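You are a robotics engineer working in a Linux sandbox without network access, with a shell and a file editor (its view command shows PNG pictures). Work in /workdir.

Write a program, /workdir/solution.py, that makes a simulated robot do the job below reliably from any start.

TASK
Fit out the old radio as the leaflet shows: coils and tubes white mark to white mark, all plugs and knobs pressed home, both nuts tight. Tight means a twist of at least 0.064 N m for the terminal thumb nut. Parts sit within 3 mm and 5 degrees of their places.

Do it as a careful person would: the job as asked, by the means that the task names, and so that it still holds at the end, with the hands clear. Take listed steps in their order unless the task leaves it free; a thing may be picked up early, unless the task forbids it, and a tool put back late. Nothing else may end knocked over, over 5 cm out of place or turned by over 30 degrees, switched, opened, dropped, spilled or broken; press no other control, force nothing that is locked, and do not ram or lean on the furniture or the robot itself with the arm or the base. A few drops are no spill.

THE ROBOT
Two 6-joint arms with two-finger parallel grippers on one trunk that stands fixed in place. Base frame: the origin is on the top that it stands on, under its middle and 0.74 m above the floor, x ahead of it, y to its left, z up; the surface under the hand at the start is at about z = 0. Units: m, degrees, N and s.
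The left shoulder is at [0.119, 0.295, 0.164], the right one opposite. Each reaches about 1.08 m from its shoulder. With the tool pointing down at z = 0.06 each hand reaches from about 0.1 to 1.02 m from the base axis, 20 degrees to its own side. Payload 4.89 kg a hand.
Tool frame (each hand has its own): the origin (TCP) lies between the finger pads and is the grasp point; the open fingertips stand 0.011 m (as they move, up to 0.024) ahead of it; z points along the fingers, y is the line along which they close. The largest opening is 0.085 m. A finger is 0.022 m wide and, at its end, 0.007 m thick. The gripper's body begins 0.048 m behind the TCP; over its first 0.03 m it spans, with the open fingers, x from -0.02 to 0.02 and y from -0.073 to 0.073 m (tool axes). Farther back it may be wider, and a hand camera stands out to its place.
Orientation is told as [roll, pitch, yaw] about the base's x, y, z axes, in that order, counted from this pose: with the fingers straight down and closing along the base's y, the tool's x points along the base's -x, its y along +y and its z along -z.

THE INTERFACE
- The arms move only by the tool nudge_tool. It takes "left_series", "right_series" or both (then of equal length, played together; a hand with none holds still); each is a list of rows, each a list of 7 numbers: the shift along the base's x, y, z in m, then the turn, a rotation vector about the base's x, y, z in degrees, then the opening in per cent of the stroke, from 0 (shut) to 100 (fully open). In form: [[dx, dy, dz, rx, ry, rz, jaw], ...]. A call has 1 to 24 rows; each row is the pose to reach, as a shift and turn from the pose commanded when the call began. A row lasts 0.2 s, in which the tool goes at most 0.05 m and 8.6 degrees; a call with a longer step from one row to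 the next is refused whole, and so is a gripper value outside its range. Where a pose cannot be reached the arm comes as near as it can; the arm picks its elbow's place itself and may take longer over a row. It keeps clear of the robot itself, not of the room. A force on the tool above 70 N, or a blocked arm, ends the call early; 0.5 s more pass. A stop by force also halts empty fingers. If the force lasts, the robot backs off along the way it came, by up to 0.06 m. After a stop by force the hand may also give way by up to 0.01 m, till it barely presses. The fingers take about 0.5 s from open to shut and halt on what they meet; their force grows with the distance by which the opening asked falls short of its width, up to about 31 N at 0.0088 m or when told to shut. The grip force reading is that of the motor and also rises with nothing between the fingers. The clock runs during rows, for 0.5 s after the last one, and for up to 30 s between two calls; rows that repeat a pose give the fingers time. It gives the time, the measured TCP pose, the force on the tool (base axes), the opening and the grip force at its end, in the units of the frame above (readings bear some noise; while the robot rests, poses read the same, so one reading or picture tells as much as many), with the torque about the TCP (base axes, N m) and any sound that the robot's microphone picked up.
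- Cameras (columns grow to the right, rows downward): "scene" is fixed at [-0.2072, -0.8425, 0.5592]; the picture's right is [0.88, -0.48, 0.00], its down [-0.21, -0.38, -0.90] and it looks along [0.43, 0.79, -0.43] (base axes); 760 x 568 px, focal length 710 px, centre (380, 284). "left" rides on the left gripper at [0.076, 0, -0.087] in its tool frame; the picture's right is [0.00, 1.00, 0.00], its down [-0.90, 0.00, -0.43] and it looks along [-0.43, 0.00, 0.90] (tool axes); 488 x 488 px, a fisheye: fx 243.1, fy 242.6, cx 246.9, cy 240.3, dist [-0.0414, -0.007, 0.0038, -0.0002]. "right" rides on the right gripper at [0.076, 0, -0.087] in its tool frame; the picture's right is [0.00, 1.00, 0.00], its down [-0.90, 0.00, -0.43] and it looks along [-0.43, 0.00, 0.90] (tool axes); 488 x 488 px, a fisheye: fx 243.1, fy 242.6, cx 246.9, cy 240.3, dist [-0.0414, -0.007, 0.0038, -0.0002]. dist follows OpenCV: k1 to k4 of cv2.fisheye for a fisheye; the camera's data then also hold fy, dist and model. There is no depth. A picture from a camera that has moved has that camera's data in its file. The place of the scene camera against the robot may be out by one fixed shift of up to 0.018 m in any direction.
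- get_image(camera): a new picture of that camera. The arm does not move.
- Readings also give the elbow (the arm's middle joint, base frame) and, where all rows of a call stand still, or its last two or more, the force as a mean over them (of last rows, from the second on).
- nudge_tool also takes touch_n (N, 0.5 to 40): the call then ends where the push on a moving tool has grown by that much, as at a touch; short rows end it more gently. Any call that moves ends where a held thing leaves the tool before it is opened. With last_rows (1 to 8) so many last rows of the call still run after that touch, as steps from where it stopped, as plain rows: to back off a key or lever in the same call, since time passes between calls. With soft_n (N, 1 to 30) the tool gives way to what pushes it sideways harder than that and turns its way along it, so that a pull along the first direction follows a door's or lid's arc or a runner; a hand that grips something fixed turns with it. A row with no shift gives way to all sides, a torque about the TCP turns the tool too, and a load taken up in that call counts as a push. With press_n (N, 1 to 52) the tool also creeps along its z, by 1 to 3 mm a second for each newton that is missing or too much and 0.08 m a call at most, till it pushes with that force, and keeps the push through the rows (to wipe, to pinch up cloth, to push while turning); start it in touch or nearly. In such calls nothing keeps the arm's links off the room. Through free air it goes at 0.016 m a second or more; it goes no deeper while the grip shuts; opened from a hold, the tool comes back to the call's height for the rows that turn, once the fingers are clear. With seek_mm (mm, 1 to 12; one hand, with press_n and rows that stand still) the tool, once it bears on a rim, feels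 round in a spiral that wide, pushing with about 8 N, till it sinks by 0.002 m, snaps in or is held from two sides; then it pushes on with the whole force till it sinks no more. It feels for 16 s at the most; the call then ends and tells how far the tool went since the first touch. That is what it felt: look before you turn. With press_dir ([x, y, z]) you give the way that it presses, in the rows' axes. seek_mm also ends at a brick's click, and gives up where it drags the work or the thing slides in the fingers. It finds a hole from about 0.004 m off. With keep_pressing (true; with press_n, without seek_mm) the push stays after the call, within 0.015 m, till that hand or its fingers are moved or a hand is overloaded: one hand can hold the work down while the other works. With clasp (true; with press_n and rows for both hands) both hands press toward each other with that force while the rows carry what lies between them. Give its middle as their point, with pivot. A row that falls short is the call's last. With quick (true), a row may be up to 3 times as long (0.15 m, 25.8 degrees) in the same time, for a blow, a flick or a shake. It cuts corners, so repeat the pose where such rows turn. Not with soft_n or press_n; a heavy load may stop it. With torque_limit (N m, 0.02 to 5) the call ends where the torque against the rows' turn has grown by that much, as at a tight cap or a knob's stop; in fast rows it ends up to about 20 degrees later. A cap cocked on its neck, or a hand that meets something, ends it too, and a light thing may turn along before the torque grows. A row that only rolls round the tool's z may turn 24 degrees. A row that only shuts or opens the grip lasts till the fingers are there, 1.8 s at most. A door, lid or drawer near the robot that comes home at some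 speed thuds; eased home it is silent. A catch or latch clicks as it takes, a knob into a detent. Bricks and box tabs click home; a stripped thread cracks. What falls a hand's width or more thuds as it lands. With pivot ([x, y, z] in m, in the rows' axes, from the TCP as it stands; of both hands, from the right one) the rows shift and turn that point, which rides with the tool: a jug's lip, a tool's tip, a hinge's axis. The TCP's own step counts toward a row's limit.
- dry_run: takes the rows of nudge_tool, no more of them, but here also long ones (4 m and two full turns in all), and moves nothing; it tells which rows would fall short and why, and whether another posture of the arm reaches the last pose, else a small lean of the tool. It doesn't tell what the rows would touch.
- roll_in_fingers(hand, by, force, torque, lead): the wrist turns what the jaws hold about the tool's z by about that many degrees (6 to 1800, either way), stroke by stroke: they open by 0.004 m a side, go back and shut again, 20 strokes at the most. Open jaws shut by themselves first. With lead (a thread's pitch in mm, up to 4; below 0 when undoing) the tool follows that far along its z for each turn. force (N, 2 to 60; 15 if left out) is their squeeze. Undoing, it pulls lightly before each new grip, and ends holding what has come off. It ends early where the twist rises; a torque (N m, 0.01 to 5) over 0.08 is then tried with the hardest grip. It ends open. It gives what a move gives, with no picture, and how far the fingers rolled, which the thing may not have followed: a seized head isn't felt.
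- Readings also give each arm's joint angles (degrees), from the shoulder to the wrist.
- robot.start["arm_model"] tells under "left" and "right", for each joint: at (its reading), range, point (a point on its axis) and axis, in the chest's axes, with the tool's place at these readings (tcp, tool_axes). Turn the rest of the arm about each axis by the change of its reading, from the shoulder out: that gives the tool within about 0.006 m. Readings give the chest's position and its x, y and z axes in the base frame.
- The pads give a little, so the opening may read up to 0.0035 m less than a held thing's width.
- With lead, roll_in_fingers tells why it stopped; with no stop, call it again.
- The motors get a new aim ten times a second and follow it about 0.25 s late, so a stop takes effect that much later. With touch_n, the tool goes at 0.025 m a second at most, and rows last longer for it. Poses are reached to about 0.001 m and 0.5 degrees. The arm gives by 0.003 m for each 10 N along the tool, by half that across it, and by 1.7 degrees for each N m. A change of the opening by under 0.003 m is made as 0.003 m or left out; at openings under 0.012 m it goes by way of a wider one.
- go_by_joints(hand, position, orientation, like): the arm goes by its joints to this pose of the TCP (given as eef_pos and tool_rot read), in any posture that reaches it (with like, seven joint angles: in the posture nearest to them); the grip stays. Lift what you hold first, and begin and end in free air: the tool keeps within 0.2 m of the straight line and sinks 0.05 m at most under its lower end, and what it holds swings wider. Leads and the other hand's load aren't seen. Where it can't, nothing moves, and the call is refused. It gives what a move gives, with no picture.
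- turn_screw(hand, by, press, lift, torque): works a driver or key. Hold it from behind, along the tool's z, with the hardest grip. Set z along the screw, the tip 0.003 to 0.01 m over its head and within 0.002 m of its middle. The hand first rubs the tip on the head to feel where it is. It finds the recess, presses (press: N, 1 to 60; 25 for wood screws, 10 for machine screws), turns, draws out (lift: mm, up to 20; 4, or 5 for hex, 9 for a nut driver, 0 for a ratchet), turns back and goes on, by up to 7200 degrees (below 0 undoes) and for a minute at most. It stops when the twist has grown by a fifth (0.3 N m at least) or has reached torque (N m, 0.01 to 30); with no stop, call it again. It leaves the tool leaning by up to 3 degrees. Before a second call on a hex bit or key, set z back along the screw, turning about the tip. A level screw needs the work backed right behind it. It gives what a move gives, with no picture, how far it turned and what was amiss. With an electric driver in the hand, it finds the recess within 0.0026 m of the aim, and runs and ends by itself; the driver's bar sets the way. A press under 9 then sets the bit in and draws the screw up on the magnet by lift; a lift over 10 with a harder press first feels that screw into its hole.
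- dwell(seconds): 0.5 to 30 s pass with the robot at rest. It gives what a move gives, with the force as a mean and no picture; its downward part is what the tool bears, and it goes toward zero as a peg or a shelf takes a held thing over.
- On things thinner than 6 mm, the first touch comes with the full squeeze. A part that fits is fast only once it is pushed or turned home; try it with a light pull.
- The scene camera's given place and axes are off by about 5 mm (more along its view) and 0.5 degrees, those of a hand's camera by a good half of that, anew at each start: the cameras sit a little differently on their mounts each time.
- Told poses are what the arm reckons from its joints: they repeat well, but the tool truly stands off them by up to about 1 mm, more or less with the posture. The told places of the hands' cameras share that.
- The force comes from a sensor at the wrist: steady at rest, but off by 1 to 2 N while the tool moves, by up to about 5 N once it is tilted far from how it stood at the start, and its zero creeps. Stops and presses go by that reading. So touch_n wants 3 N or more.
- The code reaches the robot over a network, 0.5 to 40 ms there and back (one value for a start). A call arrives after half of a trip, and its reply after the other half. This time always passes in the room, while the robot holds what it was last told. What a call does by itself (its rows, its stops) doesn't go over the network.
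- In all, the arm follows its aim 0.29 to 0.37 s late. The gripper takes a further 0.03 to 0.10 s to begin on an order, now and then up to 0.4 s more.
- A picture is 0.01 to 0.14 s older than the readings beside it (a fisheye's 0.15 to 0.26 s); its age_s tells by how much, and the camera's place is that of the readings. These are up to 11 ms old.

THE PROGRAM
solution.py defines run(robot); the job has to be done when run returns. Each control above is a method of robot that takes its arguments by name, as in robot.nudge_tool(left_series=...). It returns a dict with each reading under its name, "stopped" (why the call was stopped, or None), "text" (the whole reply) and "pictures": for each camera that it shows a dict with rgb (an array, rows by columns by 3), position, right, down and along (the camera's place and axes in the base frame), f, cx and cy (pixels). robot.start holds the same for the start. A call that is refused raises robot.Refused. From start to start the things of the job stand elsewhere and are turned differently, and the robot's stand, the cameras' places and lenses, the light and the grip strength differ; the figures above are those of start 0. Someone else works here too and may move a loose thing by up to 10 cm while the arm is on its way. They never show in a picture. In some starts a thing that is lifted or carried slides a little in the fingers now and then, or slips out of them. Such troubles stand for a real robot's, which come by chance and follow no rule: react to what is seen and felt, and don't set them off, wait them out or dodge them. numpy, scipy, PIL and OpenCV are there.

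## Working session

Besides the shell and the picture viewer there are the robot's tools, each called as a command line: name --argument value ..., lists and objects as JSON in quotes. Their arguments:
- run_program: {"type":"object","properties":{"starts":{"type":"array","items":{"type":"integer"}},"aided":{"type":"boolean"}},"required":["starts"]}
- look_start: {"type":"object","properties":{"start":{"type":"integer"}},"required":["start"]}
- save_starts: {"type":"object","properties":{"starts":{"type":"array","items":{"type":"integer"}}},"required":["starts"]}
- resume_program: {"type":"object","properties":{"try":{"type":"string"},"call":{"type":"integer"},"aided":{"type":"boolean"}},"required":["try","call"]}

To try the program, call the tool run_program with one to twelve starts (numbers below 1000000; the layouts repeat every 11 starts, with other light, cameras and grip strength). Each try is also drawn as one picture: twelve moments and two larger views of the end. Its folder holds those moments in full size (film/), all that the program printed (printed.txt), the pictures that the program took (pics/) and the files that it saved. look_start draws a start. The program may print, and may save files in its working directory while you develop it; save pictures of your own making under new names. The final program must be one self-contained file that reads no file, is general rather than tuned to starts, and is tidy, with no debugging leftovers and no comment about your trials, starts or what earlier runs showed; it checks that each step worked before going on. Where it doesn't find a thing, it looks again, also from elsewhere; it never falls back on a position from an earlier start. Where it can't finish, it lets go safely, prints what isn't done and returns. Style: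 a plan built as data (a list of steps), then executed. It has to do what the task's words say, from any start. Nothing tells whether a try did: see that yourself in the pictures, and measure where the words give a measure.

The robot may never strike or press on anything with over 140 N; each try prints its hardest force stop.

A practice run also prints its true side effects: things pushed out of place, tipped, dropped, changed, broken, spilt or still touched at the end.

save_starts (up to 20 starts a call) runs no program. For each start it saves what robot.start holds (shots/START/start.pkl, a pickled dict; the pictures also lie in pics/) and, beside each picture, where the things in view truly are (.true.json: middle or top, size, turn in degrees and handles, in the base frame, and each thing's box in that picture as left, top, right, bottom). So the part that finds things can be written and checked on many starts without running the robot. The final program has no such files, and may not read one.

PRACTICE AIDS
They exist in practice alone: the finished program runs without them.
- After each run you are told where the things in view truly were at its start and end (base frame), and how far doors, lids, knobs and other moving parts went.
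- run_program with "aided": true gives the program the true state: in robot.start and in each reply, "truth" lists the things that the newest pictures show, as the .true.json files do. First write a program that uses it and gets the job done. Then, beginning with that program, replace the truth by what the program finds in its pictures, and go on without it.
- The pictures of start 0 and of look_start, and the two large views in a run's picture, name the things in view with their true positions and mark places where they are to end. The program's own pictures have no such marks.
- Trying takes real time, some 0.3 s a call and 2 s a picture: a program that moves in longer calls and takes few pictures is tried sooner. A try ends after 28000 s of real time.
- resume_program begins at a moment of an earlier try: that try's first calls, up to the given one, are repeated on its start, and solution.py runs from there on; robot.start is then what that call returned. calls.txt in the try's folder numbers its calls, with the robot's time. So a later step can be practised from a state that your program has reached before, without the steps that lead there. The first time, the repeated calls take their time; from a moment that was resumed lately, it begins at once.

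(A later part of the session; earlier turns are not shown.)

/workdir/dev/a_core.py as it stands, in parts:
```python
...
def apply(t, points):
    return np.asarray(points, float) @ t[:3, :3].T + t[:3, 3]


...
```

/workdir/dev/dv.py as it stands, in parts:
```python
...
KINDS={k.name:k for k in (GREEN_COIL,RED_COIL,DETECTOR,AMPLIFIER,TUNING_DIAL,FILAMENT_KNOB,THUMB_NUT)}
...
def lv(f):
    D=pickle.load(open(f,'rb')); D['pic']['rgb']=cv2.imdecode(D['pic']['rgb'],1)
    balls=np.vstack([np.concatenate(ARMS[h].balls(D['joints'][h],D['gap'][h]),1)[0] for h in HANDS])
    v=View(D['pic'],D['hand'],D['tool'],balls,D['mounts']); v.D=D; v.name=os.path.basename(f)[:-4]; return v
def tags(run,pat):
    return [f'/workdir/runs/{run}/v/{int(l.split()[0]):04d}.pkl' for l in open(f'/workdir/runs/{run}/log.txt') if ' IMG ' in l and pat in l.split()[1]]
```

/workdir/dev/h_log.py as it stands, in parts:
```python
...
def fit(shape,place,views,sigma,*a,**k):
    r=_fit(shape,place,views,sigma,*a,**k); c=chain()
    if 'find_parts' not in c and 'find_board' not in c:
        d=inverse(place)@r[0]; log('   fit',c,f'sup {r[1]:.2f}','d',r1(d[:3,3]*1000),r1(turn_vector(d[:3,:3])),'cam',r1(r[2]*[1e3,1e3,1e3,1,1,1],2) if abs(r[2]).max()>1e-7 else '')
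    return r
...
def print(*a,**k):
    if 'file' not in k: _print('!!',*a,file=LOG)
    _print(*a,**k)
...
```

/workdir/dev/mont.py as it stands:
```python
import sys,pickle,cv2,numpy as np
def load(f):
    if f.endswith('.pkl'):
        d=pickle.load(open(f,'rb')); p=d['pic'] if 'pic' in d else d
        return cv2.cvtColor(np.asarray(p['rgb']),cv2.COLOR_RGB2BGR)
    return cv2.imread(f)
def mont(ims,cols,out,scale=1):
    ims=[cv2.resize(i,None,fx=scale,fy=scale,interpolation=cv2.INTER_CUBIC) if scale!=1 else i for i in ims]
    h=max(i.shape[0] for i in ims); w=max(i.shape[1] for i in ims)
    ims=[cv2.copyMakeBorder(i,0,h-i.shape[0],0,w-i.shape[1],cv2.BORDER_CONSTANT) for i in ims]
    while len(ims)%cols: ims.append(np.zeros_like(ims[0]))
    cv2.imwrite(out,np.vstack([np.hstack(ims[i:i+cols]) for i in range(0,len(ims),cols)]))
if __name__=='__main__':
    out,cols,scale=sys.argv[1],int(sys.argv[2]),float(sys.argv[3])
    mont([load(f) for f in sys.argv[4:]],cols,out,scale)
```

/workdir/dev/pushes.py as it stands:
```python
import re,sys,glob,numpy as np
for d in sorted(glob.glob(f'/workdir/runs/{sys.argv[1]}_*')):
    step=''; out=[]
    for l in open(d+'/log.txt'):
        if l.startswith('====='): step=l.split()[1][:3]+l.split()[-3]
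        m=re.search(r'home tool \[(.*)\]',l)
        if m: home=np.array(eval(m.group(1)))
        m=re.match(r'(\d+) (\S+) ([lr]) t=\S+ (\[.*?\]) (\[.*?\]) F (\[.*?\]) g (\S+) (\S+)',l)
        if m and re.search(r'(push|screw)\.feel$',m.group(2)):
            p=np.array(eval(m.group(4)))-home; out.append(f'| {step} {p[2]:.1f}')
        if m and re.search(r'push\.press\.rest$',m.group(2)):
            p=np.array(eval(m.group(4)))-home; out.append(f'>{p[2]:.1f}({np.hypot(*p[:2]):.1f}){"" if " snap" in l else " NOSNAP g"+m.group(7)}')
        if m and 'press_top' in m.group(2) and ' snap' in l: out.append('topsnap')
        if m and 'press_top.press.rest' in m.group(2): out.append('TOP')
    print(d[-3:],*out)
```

```bash
cd /workdir; python3 dev/pushes.py 012; grep -h -E "roll_in|screw" runs/012_start22/log.txt | cut -c1-420; cat dev/e8.py; for r in 013_start29 014_start29 015_start29 015_start32; do echo == $r; cat runs/$r/printed.txt | cut -c1-250 | head -40; done
```

```text
t22 | gre1 11.4 >0.4(0.9) | red3 7.6 >2.7(2.5) NOSNAP g34.8 topsnap TOP | det4 9.5 >-0.4(1.4) | amp2 12.4 >0.5(0.8) | amp5 12.0 >5.1(3.7) NOSNAP g35.2 topsnap TOP | amp6 11.4 >-0.4(1.4) | tun1 0.8 >-0.8(1.0) | tun2 8.9 >-1.0(0.3) | fil3 9.5 >-0.7(1.3) | thu1 4.5 | thu2 7.8
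t23 | gre1 12.2 >-0.4(0.4) | red3 12.2 >0.0(1.1) | det4 11.7 >-0.2(1.1) | amp2 12.6 >1.0(0.8) | amp5 12.0 >0.1(0.9) | amp6 12.0 >0.7(0.8) | tun1 0.5 >-2.7(0.2) | tun2 0.6 >-5.4(1.4) | fil3 9.9 >-1.0(0.7) | thu1 4.8 | thu2 4.2
t24 | gre1 10.1 >2.8(0.2) TOP | red3 13.7 >2.2(0.3) TOP | det4 9.7 >2.6(2.7) TOP | amp2 14.2 >8.5(5.1) NOSNAP g35.1 TOP | amp2 16.3 >0.7(13.1) NOSNAP g34.7 TOP | amp2 6.4 >-15.3(1.7) NOSNAP g35.1 TOP
t25 | gre1 12.5 >1.5(0.3) | red3 12.4 >0.8(0.7) | det4 10.2 >0.7(0.8) | amp2 12.4 >1.5(1.0) | amp5 13.4 >2.2(0.4) TOP | amp6 13.2 >2.0(3.6) TOP | tun1 0.9 >-0.2(0.1) | tun2 1.2 >-0.5(0.4) | fil3 1.3 >1.3(0.9) NOSNAP g24.1 topsnap TOP | thu1 4.9 | thu2 4.6
t26 | gre1 12.6 >1.3(1.5) | red3 12.6 >1.6(3.2) | det4 12.0 >0.5(2.1) | amp2 14.3 >1.3(1.2) | amp5 14.1 >1.2(0.8) | amp6 12.9 >5.8(2.7) NOSNAP g35.1 topsnap TOP | tun1 1.8 >0.4(0.2) | tun2 1.8 >0.3(0.4) | fil3 1.9 >0.7(0.1) | thu1 5.5 | thu2 5.4
t27 | gre1 12.3 >0.5(0.3) | red3 7.3 >2.5(2.2) NOSNAP g35.3 topsnap TOP | det4 12.9 >-0.1(1.7) | amp2 13.1 >1.0(1.7) | amp5 12.5 >1.6(3.1) | amp6 12.5 >0.1(0.2) | tun1 0.6 >-0.4(0.1) | tun2 1.0 >-3.5(0.9) | fil3 0.6 >-0.8(0.6) | thu1 4.5 | thu2 7.6
t28 | gre1 12.8 >1.0(2.0) | red3 14.0 >1.5(0.8) | det4 12.1 >0.6(1.7) | amp2 9.2 >4.8(1.6) NOSNAP g35.2 topsnap TOP | amp5 11.9 >2.0(0.7) | amp6 13.2 >2.1(0.4) TOP | tun1 1.2 >1.0(0.5) NOSNAP g33.6 topsnap TOP | tun2 1.7 >0.2(0.4) | fil3 1.7 >0.3(0.5) | thu1 8.5 | thu2 5.5
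t29 | gre1 11.9 >0.5(0.0) | red3 10.5 >0.6(0.8) | det4 12.0 >3.4(4.1) NOSNAP g35.3 TOP
t30 | gre1 15.0 >6.5(3.9) NOSNAP g34.8 topsnap TOP | red3 12.6 >1.0(0.5) | det4 12.8 >12.6(3.8) NOSNAP g34.8 | det4 11.8 >0.3(0.5) | amp2 12.4 >4.8(4.3) NOSNAP g35.1 TOP
t31 | gre1 12.3 >1.2(2.2) | red3 11.4 >1.1(0.5) | det4 12.5 >1.2(0.9) | amp2 12.5 >2.1(0.9) TOP | amp5 11.5 >2.4(1.2) TOP | amp6 11.8 >2.0(0.5) | tun1 1.6 >0.1(0.5) | tun2 10.0 >0.0(0.5) | fil3 1.2 >0.1(0.4) | thu1 5.1 | thu2 5.0
t32
432 fit.screw.settle.glide r t=608.9 [287.0, 49.1, 79.3] [0.0, 0.0, 94.1] F [1.6, -0.1, -1.0] g 17.5 32.6    
433 fit.screw.settle.glide r t=609.7 [286.8, 50.0, 79.3] [0.0, 0.0, 94.1] F [1.5, -0.1, -1.1] g 17.5 32.4    
434 fit.screw.feel r t=612.1 [287.4, 49.7, 67.9] [0.0, 0.0, 93.6] F [2.0, -0.9, -0.2] g 16.8 32.9 {'touch_n': 4} STOP stopped in row 9 (right hand): the force on the tool changed by as much as was asked; the commanded pose now l  
435 fit.screw r t=673.0 [287.1, 49.5, 65.2] [0.5, -0.4, -106.6] F [1.4, 0.3, -0.8] g 26.0 0.1 {'by': 1800, 'lead': 0.8, 'torque': 0.1}   fingers rolled: 1100.0 | strokes: 7
436 fit.screw.glide r t=674.4 [286.8, 49.2, 130.5] [0.5, -0.3, -106.6] F [1.5, -0.5, -1.5] g 26.0 0.0    
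447 fit.screw.settle.glide r t=691.0 [296.5, 98.8, 79.9] [0.1, -0.3, 4.2] F [1.4, -0.1, -0.6] g 18.0 32.6    
448 fit.screw.settle.glide r t=691.8 [296.7, 98.7, 78.7] [0.1, -0.3, 4.2] F [1.6, 0.0, -1.2] g 18.0 32.6    
449 fit.screw.feel r t=693.8 [296.5, 99.3, 71.2] [0.0, -0.3, 4.2] F [1.4, 0.1, -1.1] g 18.0 33.2 {'touch_n': 4} STOP stopped in row 7 (right hand): the force on the tool changed by as much as was asked; the commanded pose now l  
450 fit.screw r t=754.5 [296.9, 99.0, 68.5] [0.0, 0.0, -96.1] F [1.0, -0.3, -1.2] g 27.5 0.0 {'by': 1800, 'lead': 0.8, 'torque': 0.1}   fingers rolled: 1000.0 | strokes: 7
451 fit.screw.glide r t=755.9 [297.3, 99.4, 133.9] [0.0, 0.0, -96.1] F [1.0, 0.2, -0.6] g 27.5 0.1    
PLAN=PLAN[-2:]
def screw(self, step, hand, tool):
    body = self.body
    body.settle(hand, shifted(tool, 0.016 * Z))
    left = body.feel(hand, tool, 4, 0.008); print('left',left)
    self.handler.hold = body.load[hand] = None
    extra_=0
    for _ in range(8):
        body.call("roll_in_fingers", hand=hand, by=720, lead=PITCH, torque=TWIST if not extra_ else TWIST*1.3)
        body.aim[hand], body.jaw[hand] = body.tool(hand), body.gap(hand)
        mm(body,hand,'rolled',tool[:3,3]*1000); print('   ',repr(body.state['stopped']),[l for l in body.state['text'].split('\n') if not l.startswith(('left_','right_','chest','truth')) and 'allow' not in l])
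        if body.state["fingers rolled"] < 700:
            extra_+=1
            if extra_>=(1 if step is PLAN[0] else 2): break
    body.glide(hand, shifted(body.aim[hand], HOVER * Z))
Job.screw=screw
== 013_start29
--- (0, 0) {}
touch [-0.3  0.3 12.1] [1.0, -0.8, -82.3] F [-0.9, 0.0, 0.1] T [-0.07, -0.01, -0.04] g 35.3  ): the force on the tool changed by as much as was asked; the c
press [ 1.2 -1.7  5.8] [1.2, -1.2, -82.8] F [-1.5, 0.2, 21.3] T [0.01, -0.11, -0.28] g 35.3  
eased [ 0.6 -0.6  5.9] [1.4, -1.2, -82.8] F [0.1, -2.0, 2.2] T [-0.17, -0.34, -0.29] g 35.3  
out [-0.   0.5 29.4] [1.0, -0.8, -82.3] F [-1.1, -0.3, -0.9] T [0.05, -0.15, -0.02] g 35.3  
--- (0, 0) {'soft_n': 3}
touch [ 0.1 -0.2 13.2] [0.6, -0.6, -81.8] F [-0.8, -0.2, -0.7] T [0.01, -0.12, -0.02] g 35.3  ): the force on the tool changed by as much as was asked; the c
press [ 0.6 -2.6 12.7] [1.1, -0.9, -81.8] F [-2.8, -2.4, 24.4] T [0.13, -0.15, 0.0] g 35.3  
eased [ 0.1 -1.1 12.8] [1.1, -0.7, -81.8] F [0.2, -2.3, 2.5] T [-0.08, -0.32, -0.02] g 35.3  
out [ 0.1 -0.2 36.8] [0.9, -0.4, -81.8] F [-0.9, 0.2, -0.6] T [-0.02, -0.14, -0.03] g 35.3  
--- (1.2, 0) {}
touch [ 1.3  0.2 13.1] [0.9, -0.4, -82.3] F [-0.3, 0.1, -0.5] T [-0.01, -0.04, -0.01] g 35.3  ): the force on the tool changed by as much as was asked; the c
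press [ 1.9 -0.9 12.6] [1.1, -0.9, -82.3] F [-1.5, 2.0, 22.0] T [-0.02, -0.03, -0.01] g 35.3  
eased [ 0.8  0.1 12.7] [1.1, -0.7, -82.3] F [-0.1, -0.9, 2.4] T [0.02, -0.25, 0.0] g 35.3  
out [ 0.8  0.3 36.4] [0.9, -0.5, -82.3] F [-0.4, 0.1, -1.3] T [-0.01, -0.06, -0.02] g 35.3  
--- (-1.2, 0) {}
touch [-1.6  0.4 12.9] [0.7, -1.1, -82.3] F [-0.4, -0.4, 0.0] T [-0.01, -0.13, -0.01] g 35.3  ): the force on the tool changed by as much as was asked; the c
press [ 0.2 -0.9 12.7] [1.2, -1.2, -82.4] F [-1.8, 1.5, 22.3] T [0.02, -0.05, -0.02] g 35.3  
eased [ 0.1 -0.6 12.7] [1.2, -1.3, -82.4] F [0.2, -2.0, 3.3] T [-0.18, -0.22, -0.02] g 35.3  
out [-0.8  0.5 36.2] [1.0, -0.8, -82.4] F [-0.9, -0.2, -0.5] T [0.03, -0.13, -0.01] g 35.3  
--- (0, 1.2) {}
touch [-0.   1.1 12.6] [0.9, -0.7, -82.4] F [-0.9, -0.4, -0.6] T [0.01, -0.12, -0.01] g 35.3  ): the force on the tool changed by as much as was asked; the c
press [ 0.7  0.7 12.3] [1.0, -1.1, -82.4] F [-2.1, 0.6, 22.6] T [0.1, -0.07, -0.01] g 35.3  
eased [ 0.2  1.5 12.2] [1.0, -0.9, -82.3] F [-0.6, -1.7, 1.7] T [0.03, -0.17, 0.0] g 35.3  
out [-0.   2.  36.4] [1.0, -0.7, -82.3] F [-0.7, -1.1, -0.6] T [0.16, -0.09, -0.02] g 35.3  
--- (0, -1.2) {}
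touch [ 0.6 -0.4 12.4] [0.9, -0.7, -82.3] F [-0.5, -0.1, 0.4] T [0.06, -0.05, -0.01] g 35.3  ): the force on the tool changed by as much as was asked; the c
press [ 0.4 -2.1 12. ] [1.2, -0.7, -82.4] F [-1.9, 1.4, 25.0] T [0.11, 0.01, -0.02] g 35.3  
eased [ 0.1 -1.5 12.1] [1.2, -0.6, -82.4] F [-0.2, -1.3, 2.4] T [-0.06, -0.16, 0.0] g 35.3  
out [-0.  -0.7 36.3] [1.1, -0.4, -82.4] F [-0.9, -0.4, -0.8] T [0.05, -0.14, -0.02] g 35.3  
--- (2.2, 0) {}
touch [ 2.5  0.5 12.2] [0.9, -0.9, -82.4] F [-0.6, -0.2, 0.3] T [0.0, -0.07, -0.02] g 35.3  ): the force on the tool changed by as much as was asked; the c
press [ 2.9 -0.8 12.2] [1.0, -1.2, -82.4] F [-2.6, 1.3, 25.4] T [0.11, -0.05, -0.02] g 35.3  
eased [ 2.5 -0.1 12.2] [1.0, -1.0, -82.4] F [-0.3, -1.1, 2.6] T [-0.06, -0.14, -0.01] g 35.3  
out [ 2.3  1.1 35.9] [0.9, -0.9, -82.4] F [-1.1, -0.9, -1.1] T [0.12, -0.15, -0.02] g 35.3  
--- (2.2, 0) {'soft_n': 3}
touch [ 1.9  0.5 12. ] [1.3, -0.9, -81.9] F [-1.1, -0.9, -0.2] T [0.08, -0.14, -0.01] g 35.3  ): the force on the tool changed by as much as was asked; the c
press [ 2.8 -1.2 11.9] [1.0, -0.9, -82.0] F [-2.1, -0.4, 24.3] T [-0.02, 0.09, -0.01] g 35.3  
eased [ 2.   0.5 11.7] [1.0, -0.4, -82.0] F [-1.0, -0.4, 2.0] T [0.1, -0.12, -0.02] g 35.3  
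out [ 1.6  0.7 36. ] [1.0, -0.4, -82.0] F [-0.7, -0.5, -1.3] T [0.06, -0.1, -0.02] g 35.3  
== 014_start29
touch [-0.3  0.3 12.1] [1.0, -0.8, -82.3] F [-0.9, 0.0, 0.1] T [-0.07, -0.01, -0.04] g 35.3  ): the force on the tool changed by as much as was asked; the c
press [-0.  -0.8  0.2] [1.5, -1.0, -83.5] F [0.5, -0.6, 11.5] T [-0.11, -0.22, -0.2] g 35.3 snap 
[56.0, 17.0, 0.0, 107.8, 126.4, 90.9, -27.6]
left_elbow: [0.124, 0.313, 0.571]
right_eef_pos: [0.3723, -0.2293, 0.3892]
right_tool_rot: [0.1, -0.1, 86.2]
right_force: [-0.1, 0.5, -0.3]
right_mean force: [-0.09, 0.76, -0.36]
right_wrist_torque: [-0.05, -0.01, 0.02]
right_finger_gap: 0.0851
right_grip_force: 0.1
right_joint angles: [9.9, -20.0, 0.0, 100.0, 79.9, 89.9, -76.4]
right_elbow: [-0.084, -0.4378, 0.5629]
left joints allow a turn about the tool's z of: [140.0, -200.0]
chest position: [0.0, -0.0001, 0.1638]
chest axes: [[1.0, 0.0, 0.0001], [0.0, 1.0, 0.0], [-0.0001, 0.0, 1.0]]
heard: snap
== 015_start29
left 0.00402897655142711
rolled [-0.3  0.4  1.8] [0.3, 0.8, -99.8] F [-0.3, 0.5, -0.1] T [-0.07, -0.06, 0.02] g 26.0  
    None ['time_s: 120.3', 'fingers rolled: 720.0', 'strokes: 5']
rolled [-0.4  0.5 -0.3] [0.7, 0.4, -99.5] F [0.0, 0.5, -0.1] T [-0.07, -0.02, 0.03] g 26.0  
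    None ['time_s: 169.2', 'fingers rolled: 720.0', 'strokes: 5']
rolled [-0.4 -0.  -3. ] [0.8, -0.7, -49.8] F [0.1, 1.0, -0.4] T [-0.12, 0.01, 0.02] g 26.0   to the torque asked for
    'the twist at the wrist rose to the torque asked for' ['time_s: 225.0', 'fingers rolled: 673.0', 'strokes: 6', 'stopped: the twist at the wrist rose to the torque asked for']
thumb nut on terminal 2: the right hand was stopped in row 5 (right hand): the held thing left the tool; the commanded pose is now the measured one
The thumb nut has slipped out of the right hand.
left 0.004091695159159896
rolled [-0.   0.2  2. ] [0.1, 0.7, 155.2] F [-0.9, -0.8, -0.9] T [0.1, -0.14, -0.01] g 28.0  
    None ['time_s: 344.6', 'fingers rolled: 720.0', 'strokes: 5']
rolled [-0.4  0.5 -0.5] [0.7, 0.1, 154.5] F [-0.3, -0.4, -0.5] T [0.05, -0.04, -0.02] g 27.7  
    None ['time_s: 392.9', 'fingers rolled: 720.0', 'strokes: 5']
rolled [ 0.2  0.3 -3.1] [0.5, -0.3, 154.6] F [-0.9, -1.3, -1.2] T [0.18, -0.11, -0.02] g 26.9  
    None ['time_s: 441.2', 'fingers rolled: 720.0', 'strokes: 5']
rolled [-0.2  0.3 -3.2] [-0.3, 0.0, -36.9] F [-1.1, -0.7, -0.8] T [0.1, -0.14, -0.02] g 26.0   to the torque asked for
    'the twist at the wrist rose to the torque asked for' ['time_s: 460.3', 'fingers rolled: 8.0', 'strokes: 2', 'stopped: the twist at the wrist rose to the torque asked for']
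rolled [-0.3  0.4 -3.2] [-0.2, 0.0, -43.8] F [-0.7, -0.7, -0.7] T [0.09, -0.1, -0.02] g 26.0   to the torque asked for
    'the twist at the wrist rose to the torque asked for' ['time_s: 471.7', 'fingers rolled: 0.0', 'strokes: 2', 'stopped: the twist at the wrist rose to the torque asked for']
The radio is fitted out.
wall 956 sim 480.9 calls 120
== 015_start32
left 0.005549705849820533
rolled [-0.2 -0.2  3. ] [-0.4, -0.4, -120.8] F [0.1, -0.2, 0.0] T [0.02, 0.02, -0.01] g 27.7  
    None ['time_s: 118.3', 'fingers rolled: 720.0', 'strokes: 5']
rolled [-0.3 -0.3  0.5] [-0.6, 0.0, -120.8] F [0.1, -0.1, 0.6] T [0.01, 0.03, 0.0] g 27.7  
    None ['time_s: 164.9', 'fingers rolled: 720.0', 'strokes: 5']
rolled [-0.2  0.1 -0. ] [-0.1, 0.3, -120.9] F [-0.6, 0.1, 0.3] T [-0.03, -0.1, -0.01] g 26.7  
    None ['time_s: 212.2', 'fingers rolled: 720.0', 'strokes: 5']
rolled [ 0.2 -0.1 -0.1] [0.5, -0.3, 47.5] F [-0.6, -0.1, 0.3] T [0.02, -0.09, -0.01] g 25.7   to the torque asked for
    'the twist at the wrist rose to the torque asked for' ['time_s: 231.0', 'fingers rolled: 1.0', 'strokes: 2', 'stopped: the twist at the wrist rose to the torque asked for']
left 0.005640349429897804
rolled [-0.6 -0.5  2.8] [0.5, 0.0, 44.7] F [-0.6, -0.4, 0.0] T [0.05, -0.11, -0.01] g 26.7  
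    None ['time_s: 298.8', 'fingers rolled: 720.0', 'strokes: 6']
rolled [-0.8 -0.7  0.7] [0.9, 0.6, 44.8] F [-0.7, -0.1, 0.5] T [0.01, -0.11, -0.02] g 25.7  
    None ['time_s: 347.5', 'fingers rolled: 720.0', 'strokes: 6']
rolled [-0.5  0.  -1.3] [0.9, 0.6, 44.1] F [-0.5, -0.3, 0.6] T [0.05, -0.09, -0.01] g 25.7  
    None ['time_s: 396.4', 'fingers rolled: 720.0', 'strokes: 6']
rolled [-0.8  0.1 -1.3] [0.7, 0.7, 32.6] F [0.0, -0.1, 0.2] T [0.01, 0.0, -0.01] g 25.7   to the torque asked for
    'the twist at the wrist rose to the torque asked for' ['time_s: 407.5', 'fingers rolled: 9.0', 'strokes: 2', 'stopped: the twist at the wrist rose to the torque asked for']
rolled [-1.   0.2 -1.3] [0.4, 0.7, 27.7] F [-0.7, 0.0, 0.0] T [0.0, -0.1, -0.01] g 25.7   to the torque asked for
    'the twist at the wrist rose to the torque asked for' ['time_s: 418.3', 'fingers rolled: 1.0', 'strokes: 2', 'stopped: the twist at the wrist rose to the torque asked for']
The radio is fitted out.
wall 832 sim 424.2 calls 89
```

```bash
cd /workdir; for r in runs/012_*; do echo == $r; cat $r/printed.txt | cut -c1-200; done
```

```text
== runs/012_start22
The radio is fitted out.
wall 1722 sim 760.8 calls 453
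== runs/012_start23
tuning dial on shaft 2: the right hand fell short of its aim
The radio is fitted out.
wall 1749 sim 788.5 calls 466
== runs/012_start24
amplifier tube in socket 2: it is not home
amplifier tube in socket 2: it is not home
amplifier tube in socket 2: the left hand was stopped in row 2 (left hand): the force on the tool passed its limit at 96 N (the readings are from after the stop); the commanded pose is now the measure
amplifier tube in socket 2: it is not home
amplifier tube in socket 2: the right arm finds no free way to [ 0.289 -0.331  0.095]
amplifier tube in socket 2: the right arm finds no free way to [ 0.289 -0.331  0.095]
amplifier tube in socket 2: the right arm finds no free way to [ 0.289 -0.331  0.095]
amplifier tube in socket 2: the right arm finds no free way to [ 0.289 -0.331  0.095]
Clearing away: the right arm finds no free way to [ 0.289 -0.331  0.095]
Clearing away: the right arm finds no free way to [ 0.289 -0.331  0.095]
Clearing away: the right arm finds no free way to [ 0.289 -0.331  0.095]
Clearing away: the right arm finds no free way to [ 0.289 -0.331  0.095]
Not done: amplifier tube in socket 2
Not done: amplifier tube in socket 5
Not done: amplifier tube in socket 6
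Not done: tuning dial on shaft 1
Not done: tuning dial on shaft 2
Not done: filament knob on shaft 3
Not done: thumb nut on terminal 1
Not done: thumb nut on terminal 2
wall 1645 sim 701.3 calls 516
== runs/012_start25
The radio is fitted out.
wall 1753 sim 824.5 calls 483
== runs/012_start26
amplifier tube in socket 5: the fingers missed it
amplifier tube in socket 5: the fingers missed it
amplifier tube in socket 5: the fingers missed it
amplifier tube in socket 6: the fingers missed it
amplifier tube in socket 6: the fingers missed it
amplifier tube in socket 6: the fingers missed it
amplifier tube in socket 6: the fingers missed it
The radio is fitted out.
wall 2033 sim 910.1 calls 528
== runs/012_start27
amplifier tube in socket 6: the fingers missed it
amplifier tube in socket 6: the fingers missed it
amplifier tube in socket 6: the fingers missed it
amplifier tube in socket 6: the fingers missed it
amplifier tube in socket 6: there is no room for the fingers
amplifier tube in socket 6: the fingers missed it
The radio is fitted out.
wall 2138 sim 944.7 calls 527
== runs/012_start28
filament knob on shaft 3: the fingers missed it
filament knob on shaft 3: it is no longer where it was seen
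The radio is fitted out.
wall 1798 sim 819.2 calls 478
== runs/012_start29
detector tube in socket 4: it is not home
detector tube in socket 4: it was not found
detector tube in socket 4: it was not found
detector tube in socket 4: it was not found
detector tube in socket 4: it was not found
detector tube in socket 4: it was not found
detector tube in socket 4: it was not found
detector tube in socket 4: it was not found
Not done: detector tube in socket 4
Not done: amplifier tube in socket 2
Not done: amplifier tube in socket 5
Not done: amplifier tube in socket 6
Not done: tuning dial on shaft 1
Not done: tuning dial on shaft 2
Not done: filament knob on shaft 3
Not done: thumb nut on terminal 1
Not done: thumb nut on terminal 2
wall 1921 sim 930.6 calls 642
== runs/012_start30
detector tube in socket 4: it does not go in
amplifier tube in socket 2: it is not home
amplifier tube in socket 2: the right hand was stopped in row 2 (right hand): the force on the tool passed its limit at 78 N (the readings are from after the stop); the commanded pose is now the measu
amplifier tube in socket 2: the right hand was stopped in row 2 (right hand): the force on the tool passed its limit at 79 N (the readings are from after the stop); the commanded pose is now the measu
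amplifier tube in socket 2: the right hand was stopped in row 2 (right hand): the force on the tool passed its limit at 78 N (the readings are from after the stop); the commanded pose is now the measu
amplifier tube in socket 2: the right hand was stopped in row 2 (right hand): the force on the tool passed its limit at 79 N (the readings are from after the stop); the commanded pose is now the measu
amplifier tube in socket 2: the right hand was stopped in row 2 (right hand): the force on the tool passed its limit at 80 N (the readings are from after the stop); the commanded pose is now the measu
amplifier tube in socket 2: the right hand was stopped in row 2 (right hand): the force on the tool passed its limit at 78 N (the readings are from after the stop); the commanded pose is now the measu
amplifier tube in socket 2: the right hand was stopped in row 2 (right hand): the force on the tool passed its limit at 80 N (the readings are from after the stop); the commanded pose is now the measu
Clearing away: the other hand missed it
Clearing away: the other hand missed it
Clearing away: the other hand missed it
Clearing away: the other hand missed it
Not done: amplifier tube in socket 2
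Not done: amplifier tube in socket 5
Not done: amplifier tube in socket 6
Not done: tuning dial on shaft 1
Not done: tuning dial on shaft 2
Not done: filament knob on shaft 3
Not done: thumb nut on terminal 1
Not done: thumb nut on terminal 2
wall 1272 sim 521.4 calls 383
== runs/012_start31
amplifier tube in socket 6: the left arm was stopped in row 2 (left hand): the force on the tool passed its limit at 70 N (the readings are from after the stop); the commanded pose is now the measured
The radio is fitted out.
wall 1744 sim 789.5 calls 463
== runs/012_start32
green coil in socket 1: the other hand missed it
green coil in socket 1: the other hand missed it
green coil in socket 1: the other hand missed it
green coil in socket 1: the other hand missed it
green coil in socket 1: the other hand missed it
green coil in socket 1: the other hand missed it
green coil in socket 1: the other hand missed it
green coil in socket 1: the other hand missed it
Not done: green coil in socket 1
Not done: red coil in socket 3
Not done: detector tube in socket 4
Not done: amplifier tube in socket 2
Not done: amplifier tube in socket 5
Not done: amplifier tube in socket 6
Not done: tuning dial on shaft 1
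Not done: tuning dial on shaft 2
Not done: filament knob on shaft 3
Not done: thumb nut on terminal 1
Not done: thumb nut on terminal 2
wall 535 sim 224.5 calls 159
```

```bash
cd /workdir/dev; cat dv.py; cat > t18.py <<'E'
from dv import *
import sys
for run in ['012_start%d'%s for s in (22,23,24,25,26,27,28,29,30,31)]:
    out=[]
    for f in tags(run,'fit.look'):
        v=lv(f); h,k,g,st=v.D['hold']; kind=KINDS[k] if k in KINDS else [x for x in KINDS.values() if x.name==k][0]
        if not kind.base: continue
        g2,s,_=fit(kind.shape,g,[v],[0.003,0.0003,0.002,4,4,0],(6,4,3,2,1.5),h)
        d=(apply(g2,-0.013*Z)-apply(g,-0.013*Z))*1000
        out.append(f'{k[:3]} {s:.2f} {d[0]:.1f},{d[1]:.1f},{d[2]:.1f}')
    print(run[-2:],' | '.join(out),flush=True)
E
python3 t18.py
```

```text
import sys,glob,os,pickle,time; sys.path.insert(0,'/workdir/dev')
from mont import load,mont
exec(''.join(open(f).read() for f in sorted(glob.glob('/workdir/dev/[a-d]_*.py')+glob.glob('/workdir/dev/[a-d][0-9]_*.py'),key=lambda f:os.path.basename(f).replace('_','0'))))
np.set_printoptions(suppress=True,linewidth=200,precision=4)
START=pickle.load(open('/workdir/shots/0/start.pkl','rb')); ARMS={h:Arm(h,START) for h in HANDS}
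def mounts6():
    G=pickle.load(open('/workdir/dev/G6.pkl','rb'))
    return {h:CAMERA_MOUNT@pose(np.array([G[h+k] for k in 'xyz'])/1000,turn([G[h+k] for k in 'abc'])) for h in HANDS}
def loadview(f,mounts):
    D=pickle.load(open(f,'rb'))
    balls=[]
    for h in HANDS:
        q=D['joints'][h] if 'joints' in D else ARMS[h].solve(D['tool'][h])
        if q is not None: balls.append(np.concatenate(ARMS[h].balls(q,D['gap'][h]),1)[0])
    v=View(D['pic'],D['hand'],D['tool'],np.vstack(balls),mounts); v.D=D; v.name=os.path.basename(f)[:-4]
    return v
def draw(v,items,carrier=None,scale=4,half=60,centre=None,mask=False,gain=1.0):
    cam=inverse(v.place(carrier)); o=np.clip(v.rgb[...,::-1]*gain,0,255).astype(np.uint8).copy()
    if mask: o[v.depth<5]=o[v.depth<5]//2+np.array([70,0,0],np.uint8)
    o=cv2.resize(o,None,fx=scale,fy=scale,interpolation=cv2.INTER_CUBIC); c=None
    for shape,T in items:
        rel=cam@T; e=shape.edges(inverse(rel)[:3,3]); L=apply(rel,e[:,:3]); ok=v.sees(L); uv=v.pixels(L)
        if c is None: c=(uv.min(0)+uv.max(0))/2
        for u,k in zip(uv,ok): cv2.circle(o,tuple(np.round(((u+0.5)*scale-0.5)*16).astype(int)),12,(255,255,0) if k else (255,0,255),-1,cv2.LINE_AA,4)
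    if half is None: return o
    c=np.clip(c if centre is None else centre,half,487-half); x,y=(np.array(c)*scale).astype(int); h=int(half*scale)
    return o[y-h:y+h,x-h:x+h]
KINDS={k.name:k for k in (GREEN_COIL,RED_COIL,DETECTOR,AMPLIFIER,TUNING_DIAL,FILAMENT_KNOB,THUMB_NUT)}
TRUE={'green coil':'green radio coil','red coil':'red radio coil','thumb nut':'terminal thumb nut'}
def lv(f):
    D=pickle.load(open(f,'rb')); D['pic']['rgb']=cv2.imdecode(D['pic']['rgb'],1)
    balls=np.vstack([np.concatenate(ARMS[h].balls(D['joints'][h],D['gap'][h]),1)[0] for h in HANDS])
    v=View(D['pic'],D['hand'],D['tool'],balls,D['mounts']); v.D=D; v.name=os.path.basename(f)[:-4]; return v
def tags(run,pat):
    return [f'/workdir/runs/{run}/v/{int(l.split()[0]):04d}.pkl' for l in open(f'/workdir/runs/{run}/log.txt') if ' IMG ' in l and pat in l.split()[1]]
22 gre 0.60 0.1,-0.4,-0.5 | red 0.59 0.1,0.4,-0.9 | det 0.57 0.6,-1.3,-1.8 | amp 0.57 -0.3,0.6,0.1 | amp 0.56 -0.4,0.7,-0.4 | amp 0.48 -0.4,-0.0,-0.9
23 gre 0.45 0.0,-0.1,0.3 | red 0.57 0.1,-0.0,-0.1 | det 0.58 0.4,1.0,-1.0 | amp 0.52 -0.4,0.4,-0.3 | amp 0.46 -0.5,0.9,0.4 | amp 0.44 -0.3,0.1,-0.5
24 gre 0.61 0.0,-0.2,1.8 | red 0.67 0.1,-0.2,1.6 | det 0.67 0.0,-0.3,0.6 | amp 0.62 -0.3,0.4,1.6 | amp 0.28 0.8,-0.7,0.4 | amp 0.37 -2.5,0.1,0.5 | amp 0.35 1.7,0.3,0.2
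25 gre 0.64 0.5,0.0,0.1 | red 0.62 0.2,-0.2,0.0 | det 0.62 -0.2,0.5,0.0 | amp 0.62 -0.3,0.1,0.5 | amp 0.54 -0.2,0.2,0.8 | amp 0.54 -0.3,-0.1,0.1
26 gre 0.59 0.1,-0.5,0.2 | red 0.52 0.1,-0.1,0.6 | det 0.51 -0.2,0.7,0.1 | amp 0.61 -0.2,-0.1,-0.4 | amp 0.55 -0.3,0.2,-0.0 | amp 0.50 -0.4,-0.4,0.4
27 gre 0.61 0.1,-0.3,0.0 | red 0.73 0.0,-0.2,-1.2 | det 0.57 0.1,-0.7,0.5 | amp 0.57 -0.0,-0.7,0.3 | amp 0.60 -0.1,-0.7,0.1 | amp 0.56 0.1,-0.1,-0.3
28 gre 0.71 0.0,-0.2,0.3 | red 0.46 0.2,-0.1,0.5 | det 0.58 -0.3,0.1,-0.2 | amp 0.55 -0.3,0.2,-0.2 | amp 0.57 -0.4,0.5,-0.0 | amp 0.54 -0.4,0.1,-0.6
29 gre 0.60 0.1,0.0,-0.6 | red 0.70 0.1,-0.1,-0.5 | det 0.61 -0.6,0.8,-0.5
30 gre 0.36 0.3,-0.6,-0.1 | red 0.46 0.1,0.1,0.6 | det 0.48 0.8,-4.1,-1.3 | det 0.48 -0.3,0.5,-0.4 | amp 0.44 -0.2,0.1,0.6 | amp 0.24 -0.3,0.4,-0.8 | amp 0.27 0.7,-3.2,-0.5 | amp 0.25 0.3,-1.4,-0.9 | amp 0.24 0.3,-1.9,-0.7 | amp 0.22 0.4,-1.5,-0.9 | amp 0.23 0.4,-2.1,-0.8 | amp 0.22 0.4,-1.7,-0.6
31 gre 0.53 0.3,-1.0,0.5 | red 0.60 0.3,-0.6,0.3 | det 0.62 0.1,-1.3,0.3 | amp 0.54 0.0,-1.7,0.2 | amp 0.59 0.7,-1.8,0.5 | amp 0.44 -0.4,0.2,-0.1
```

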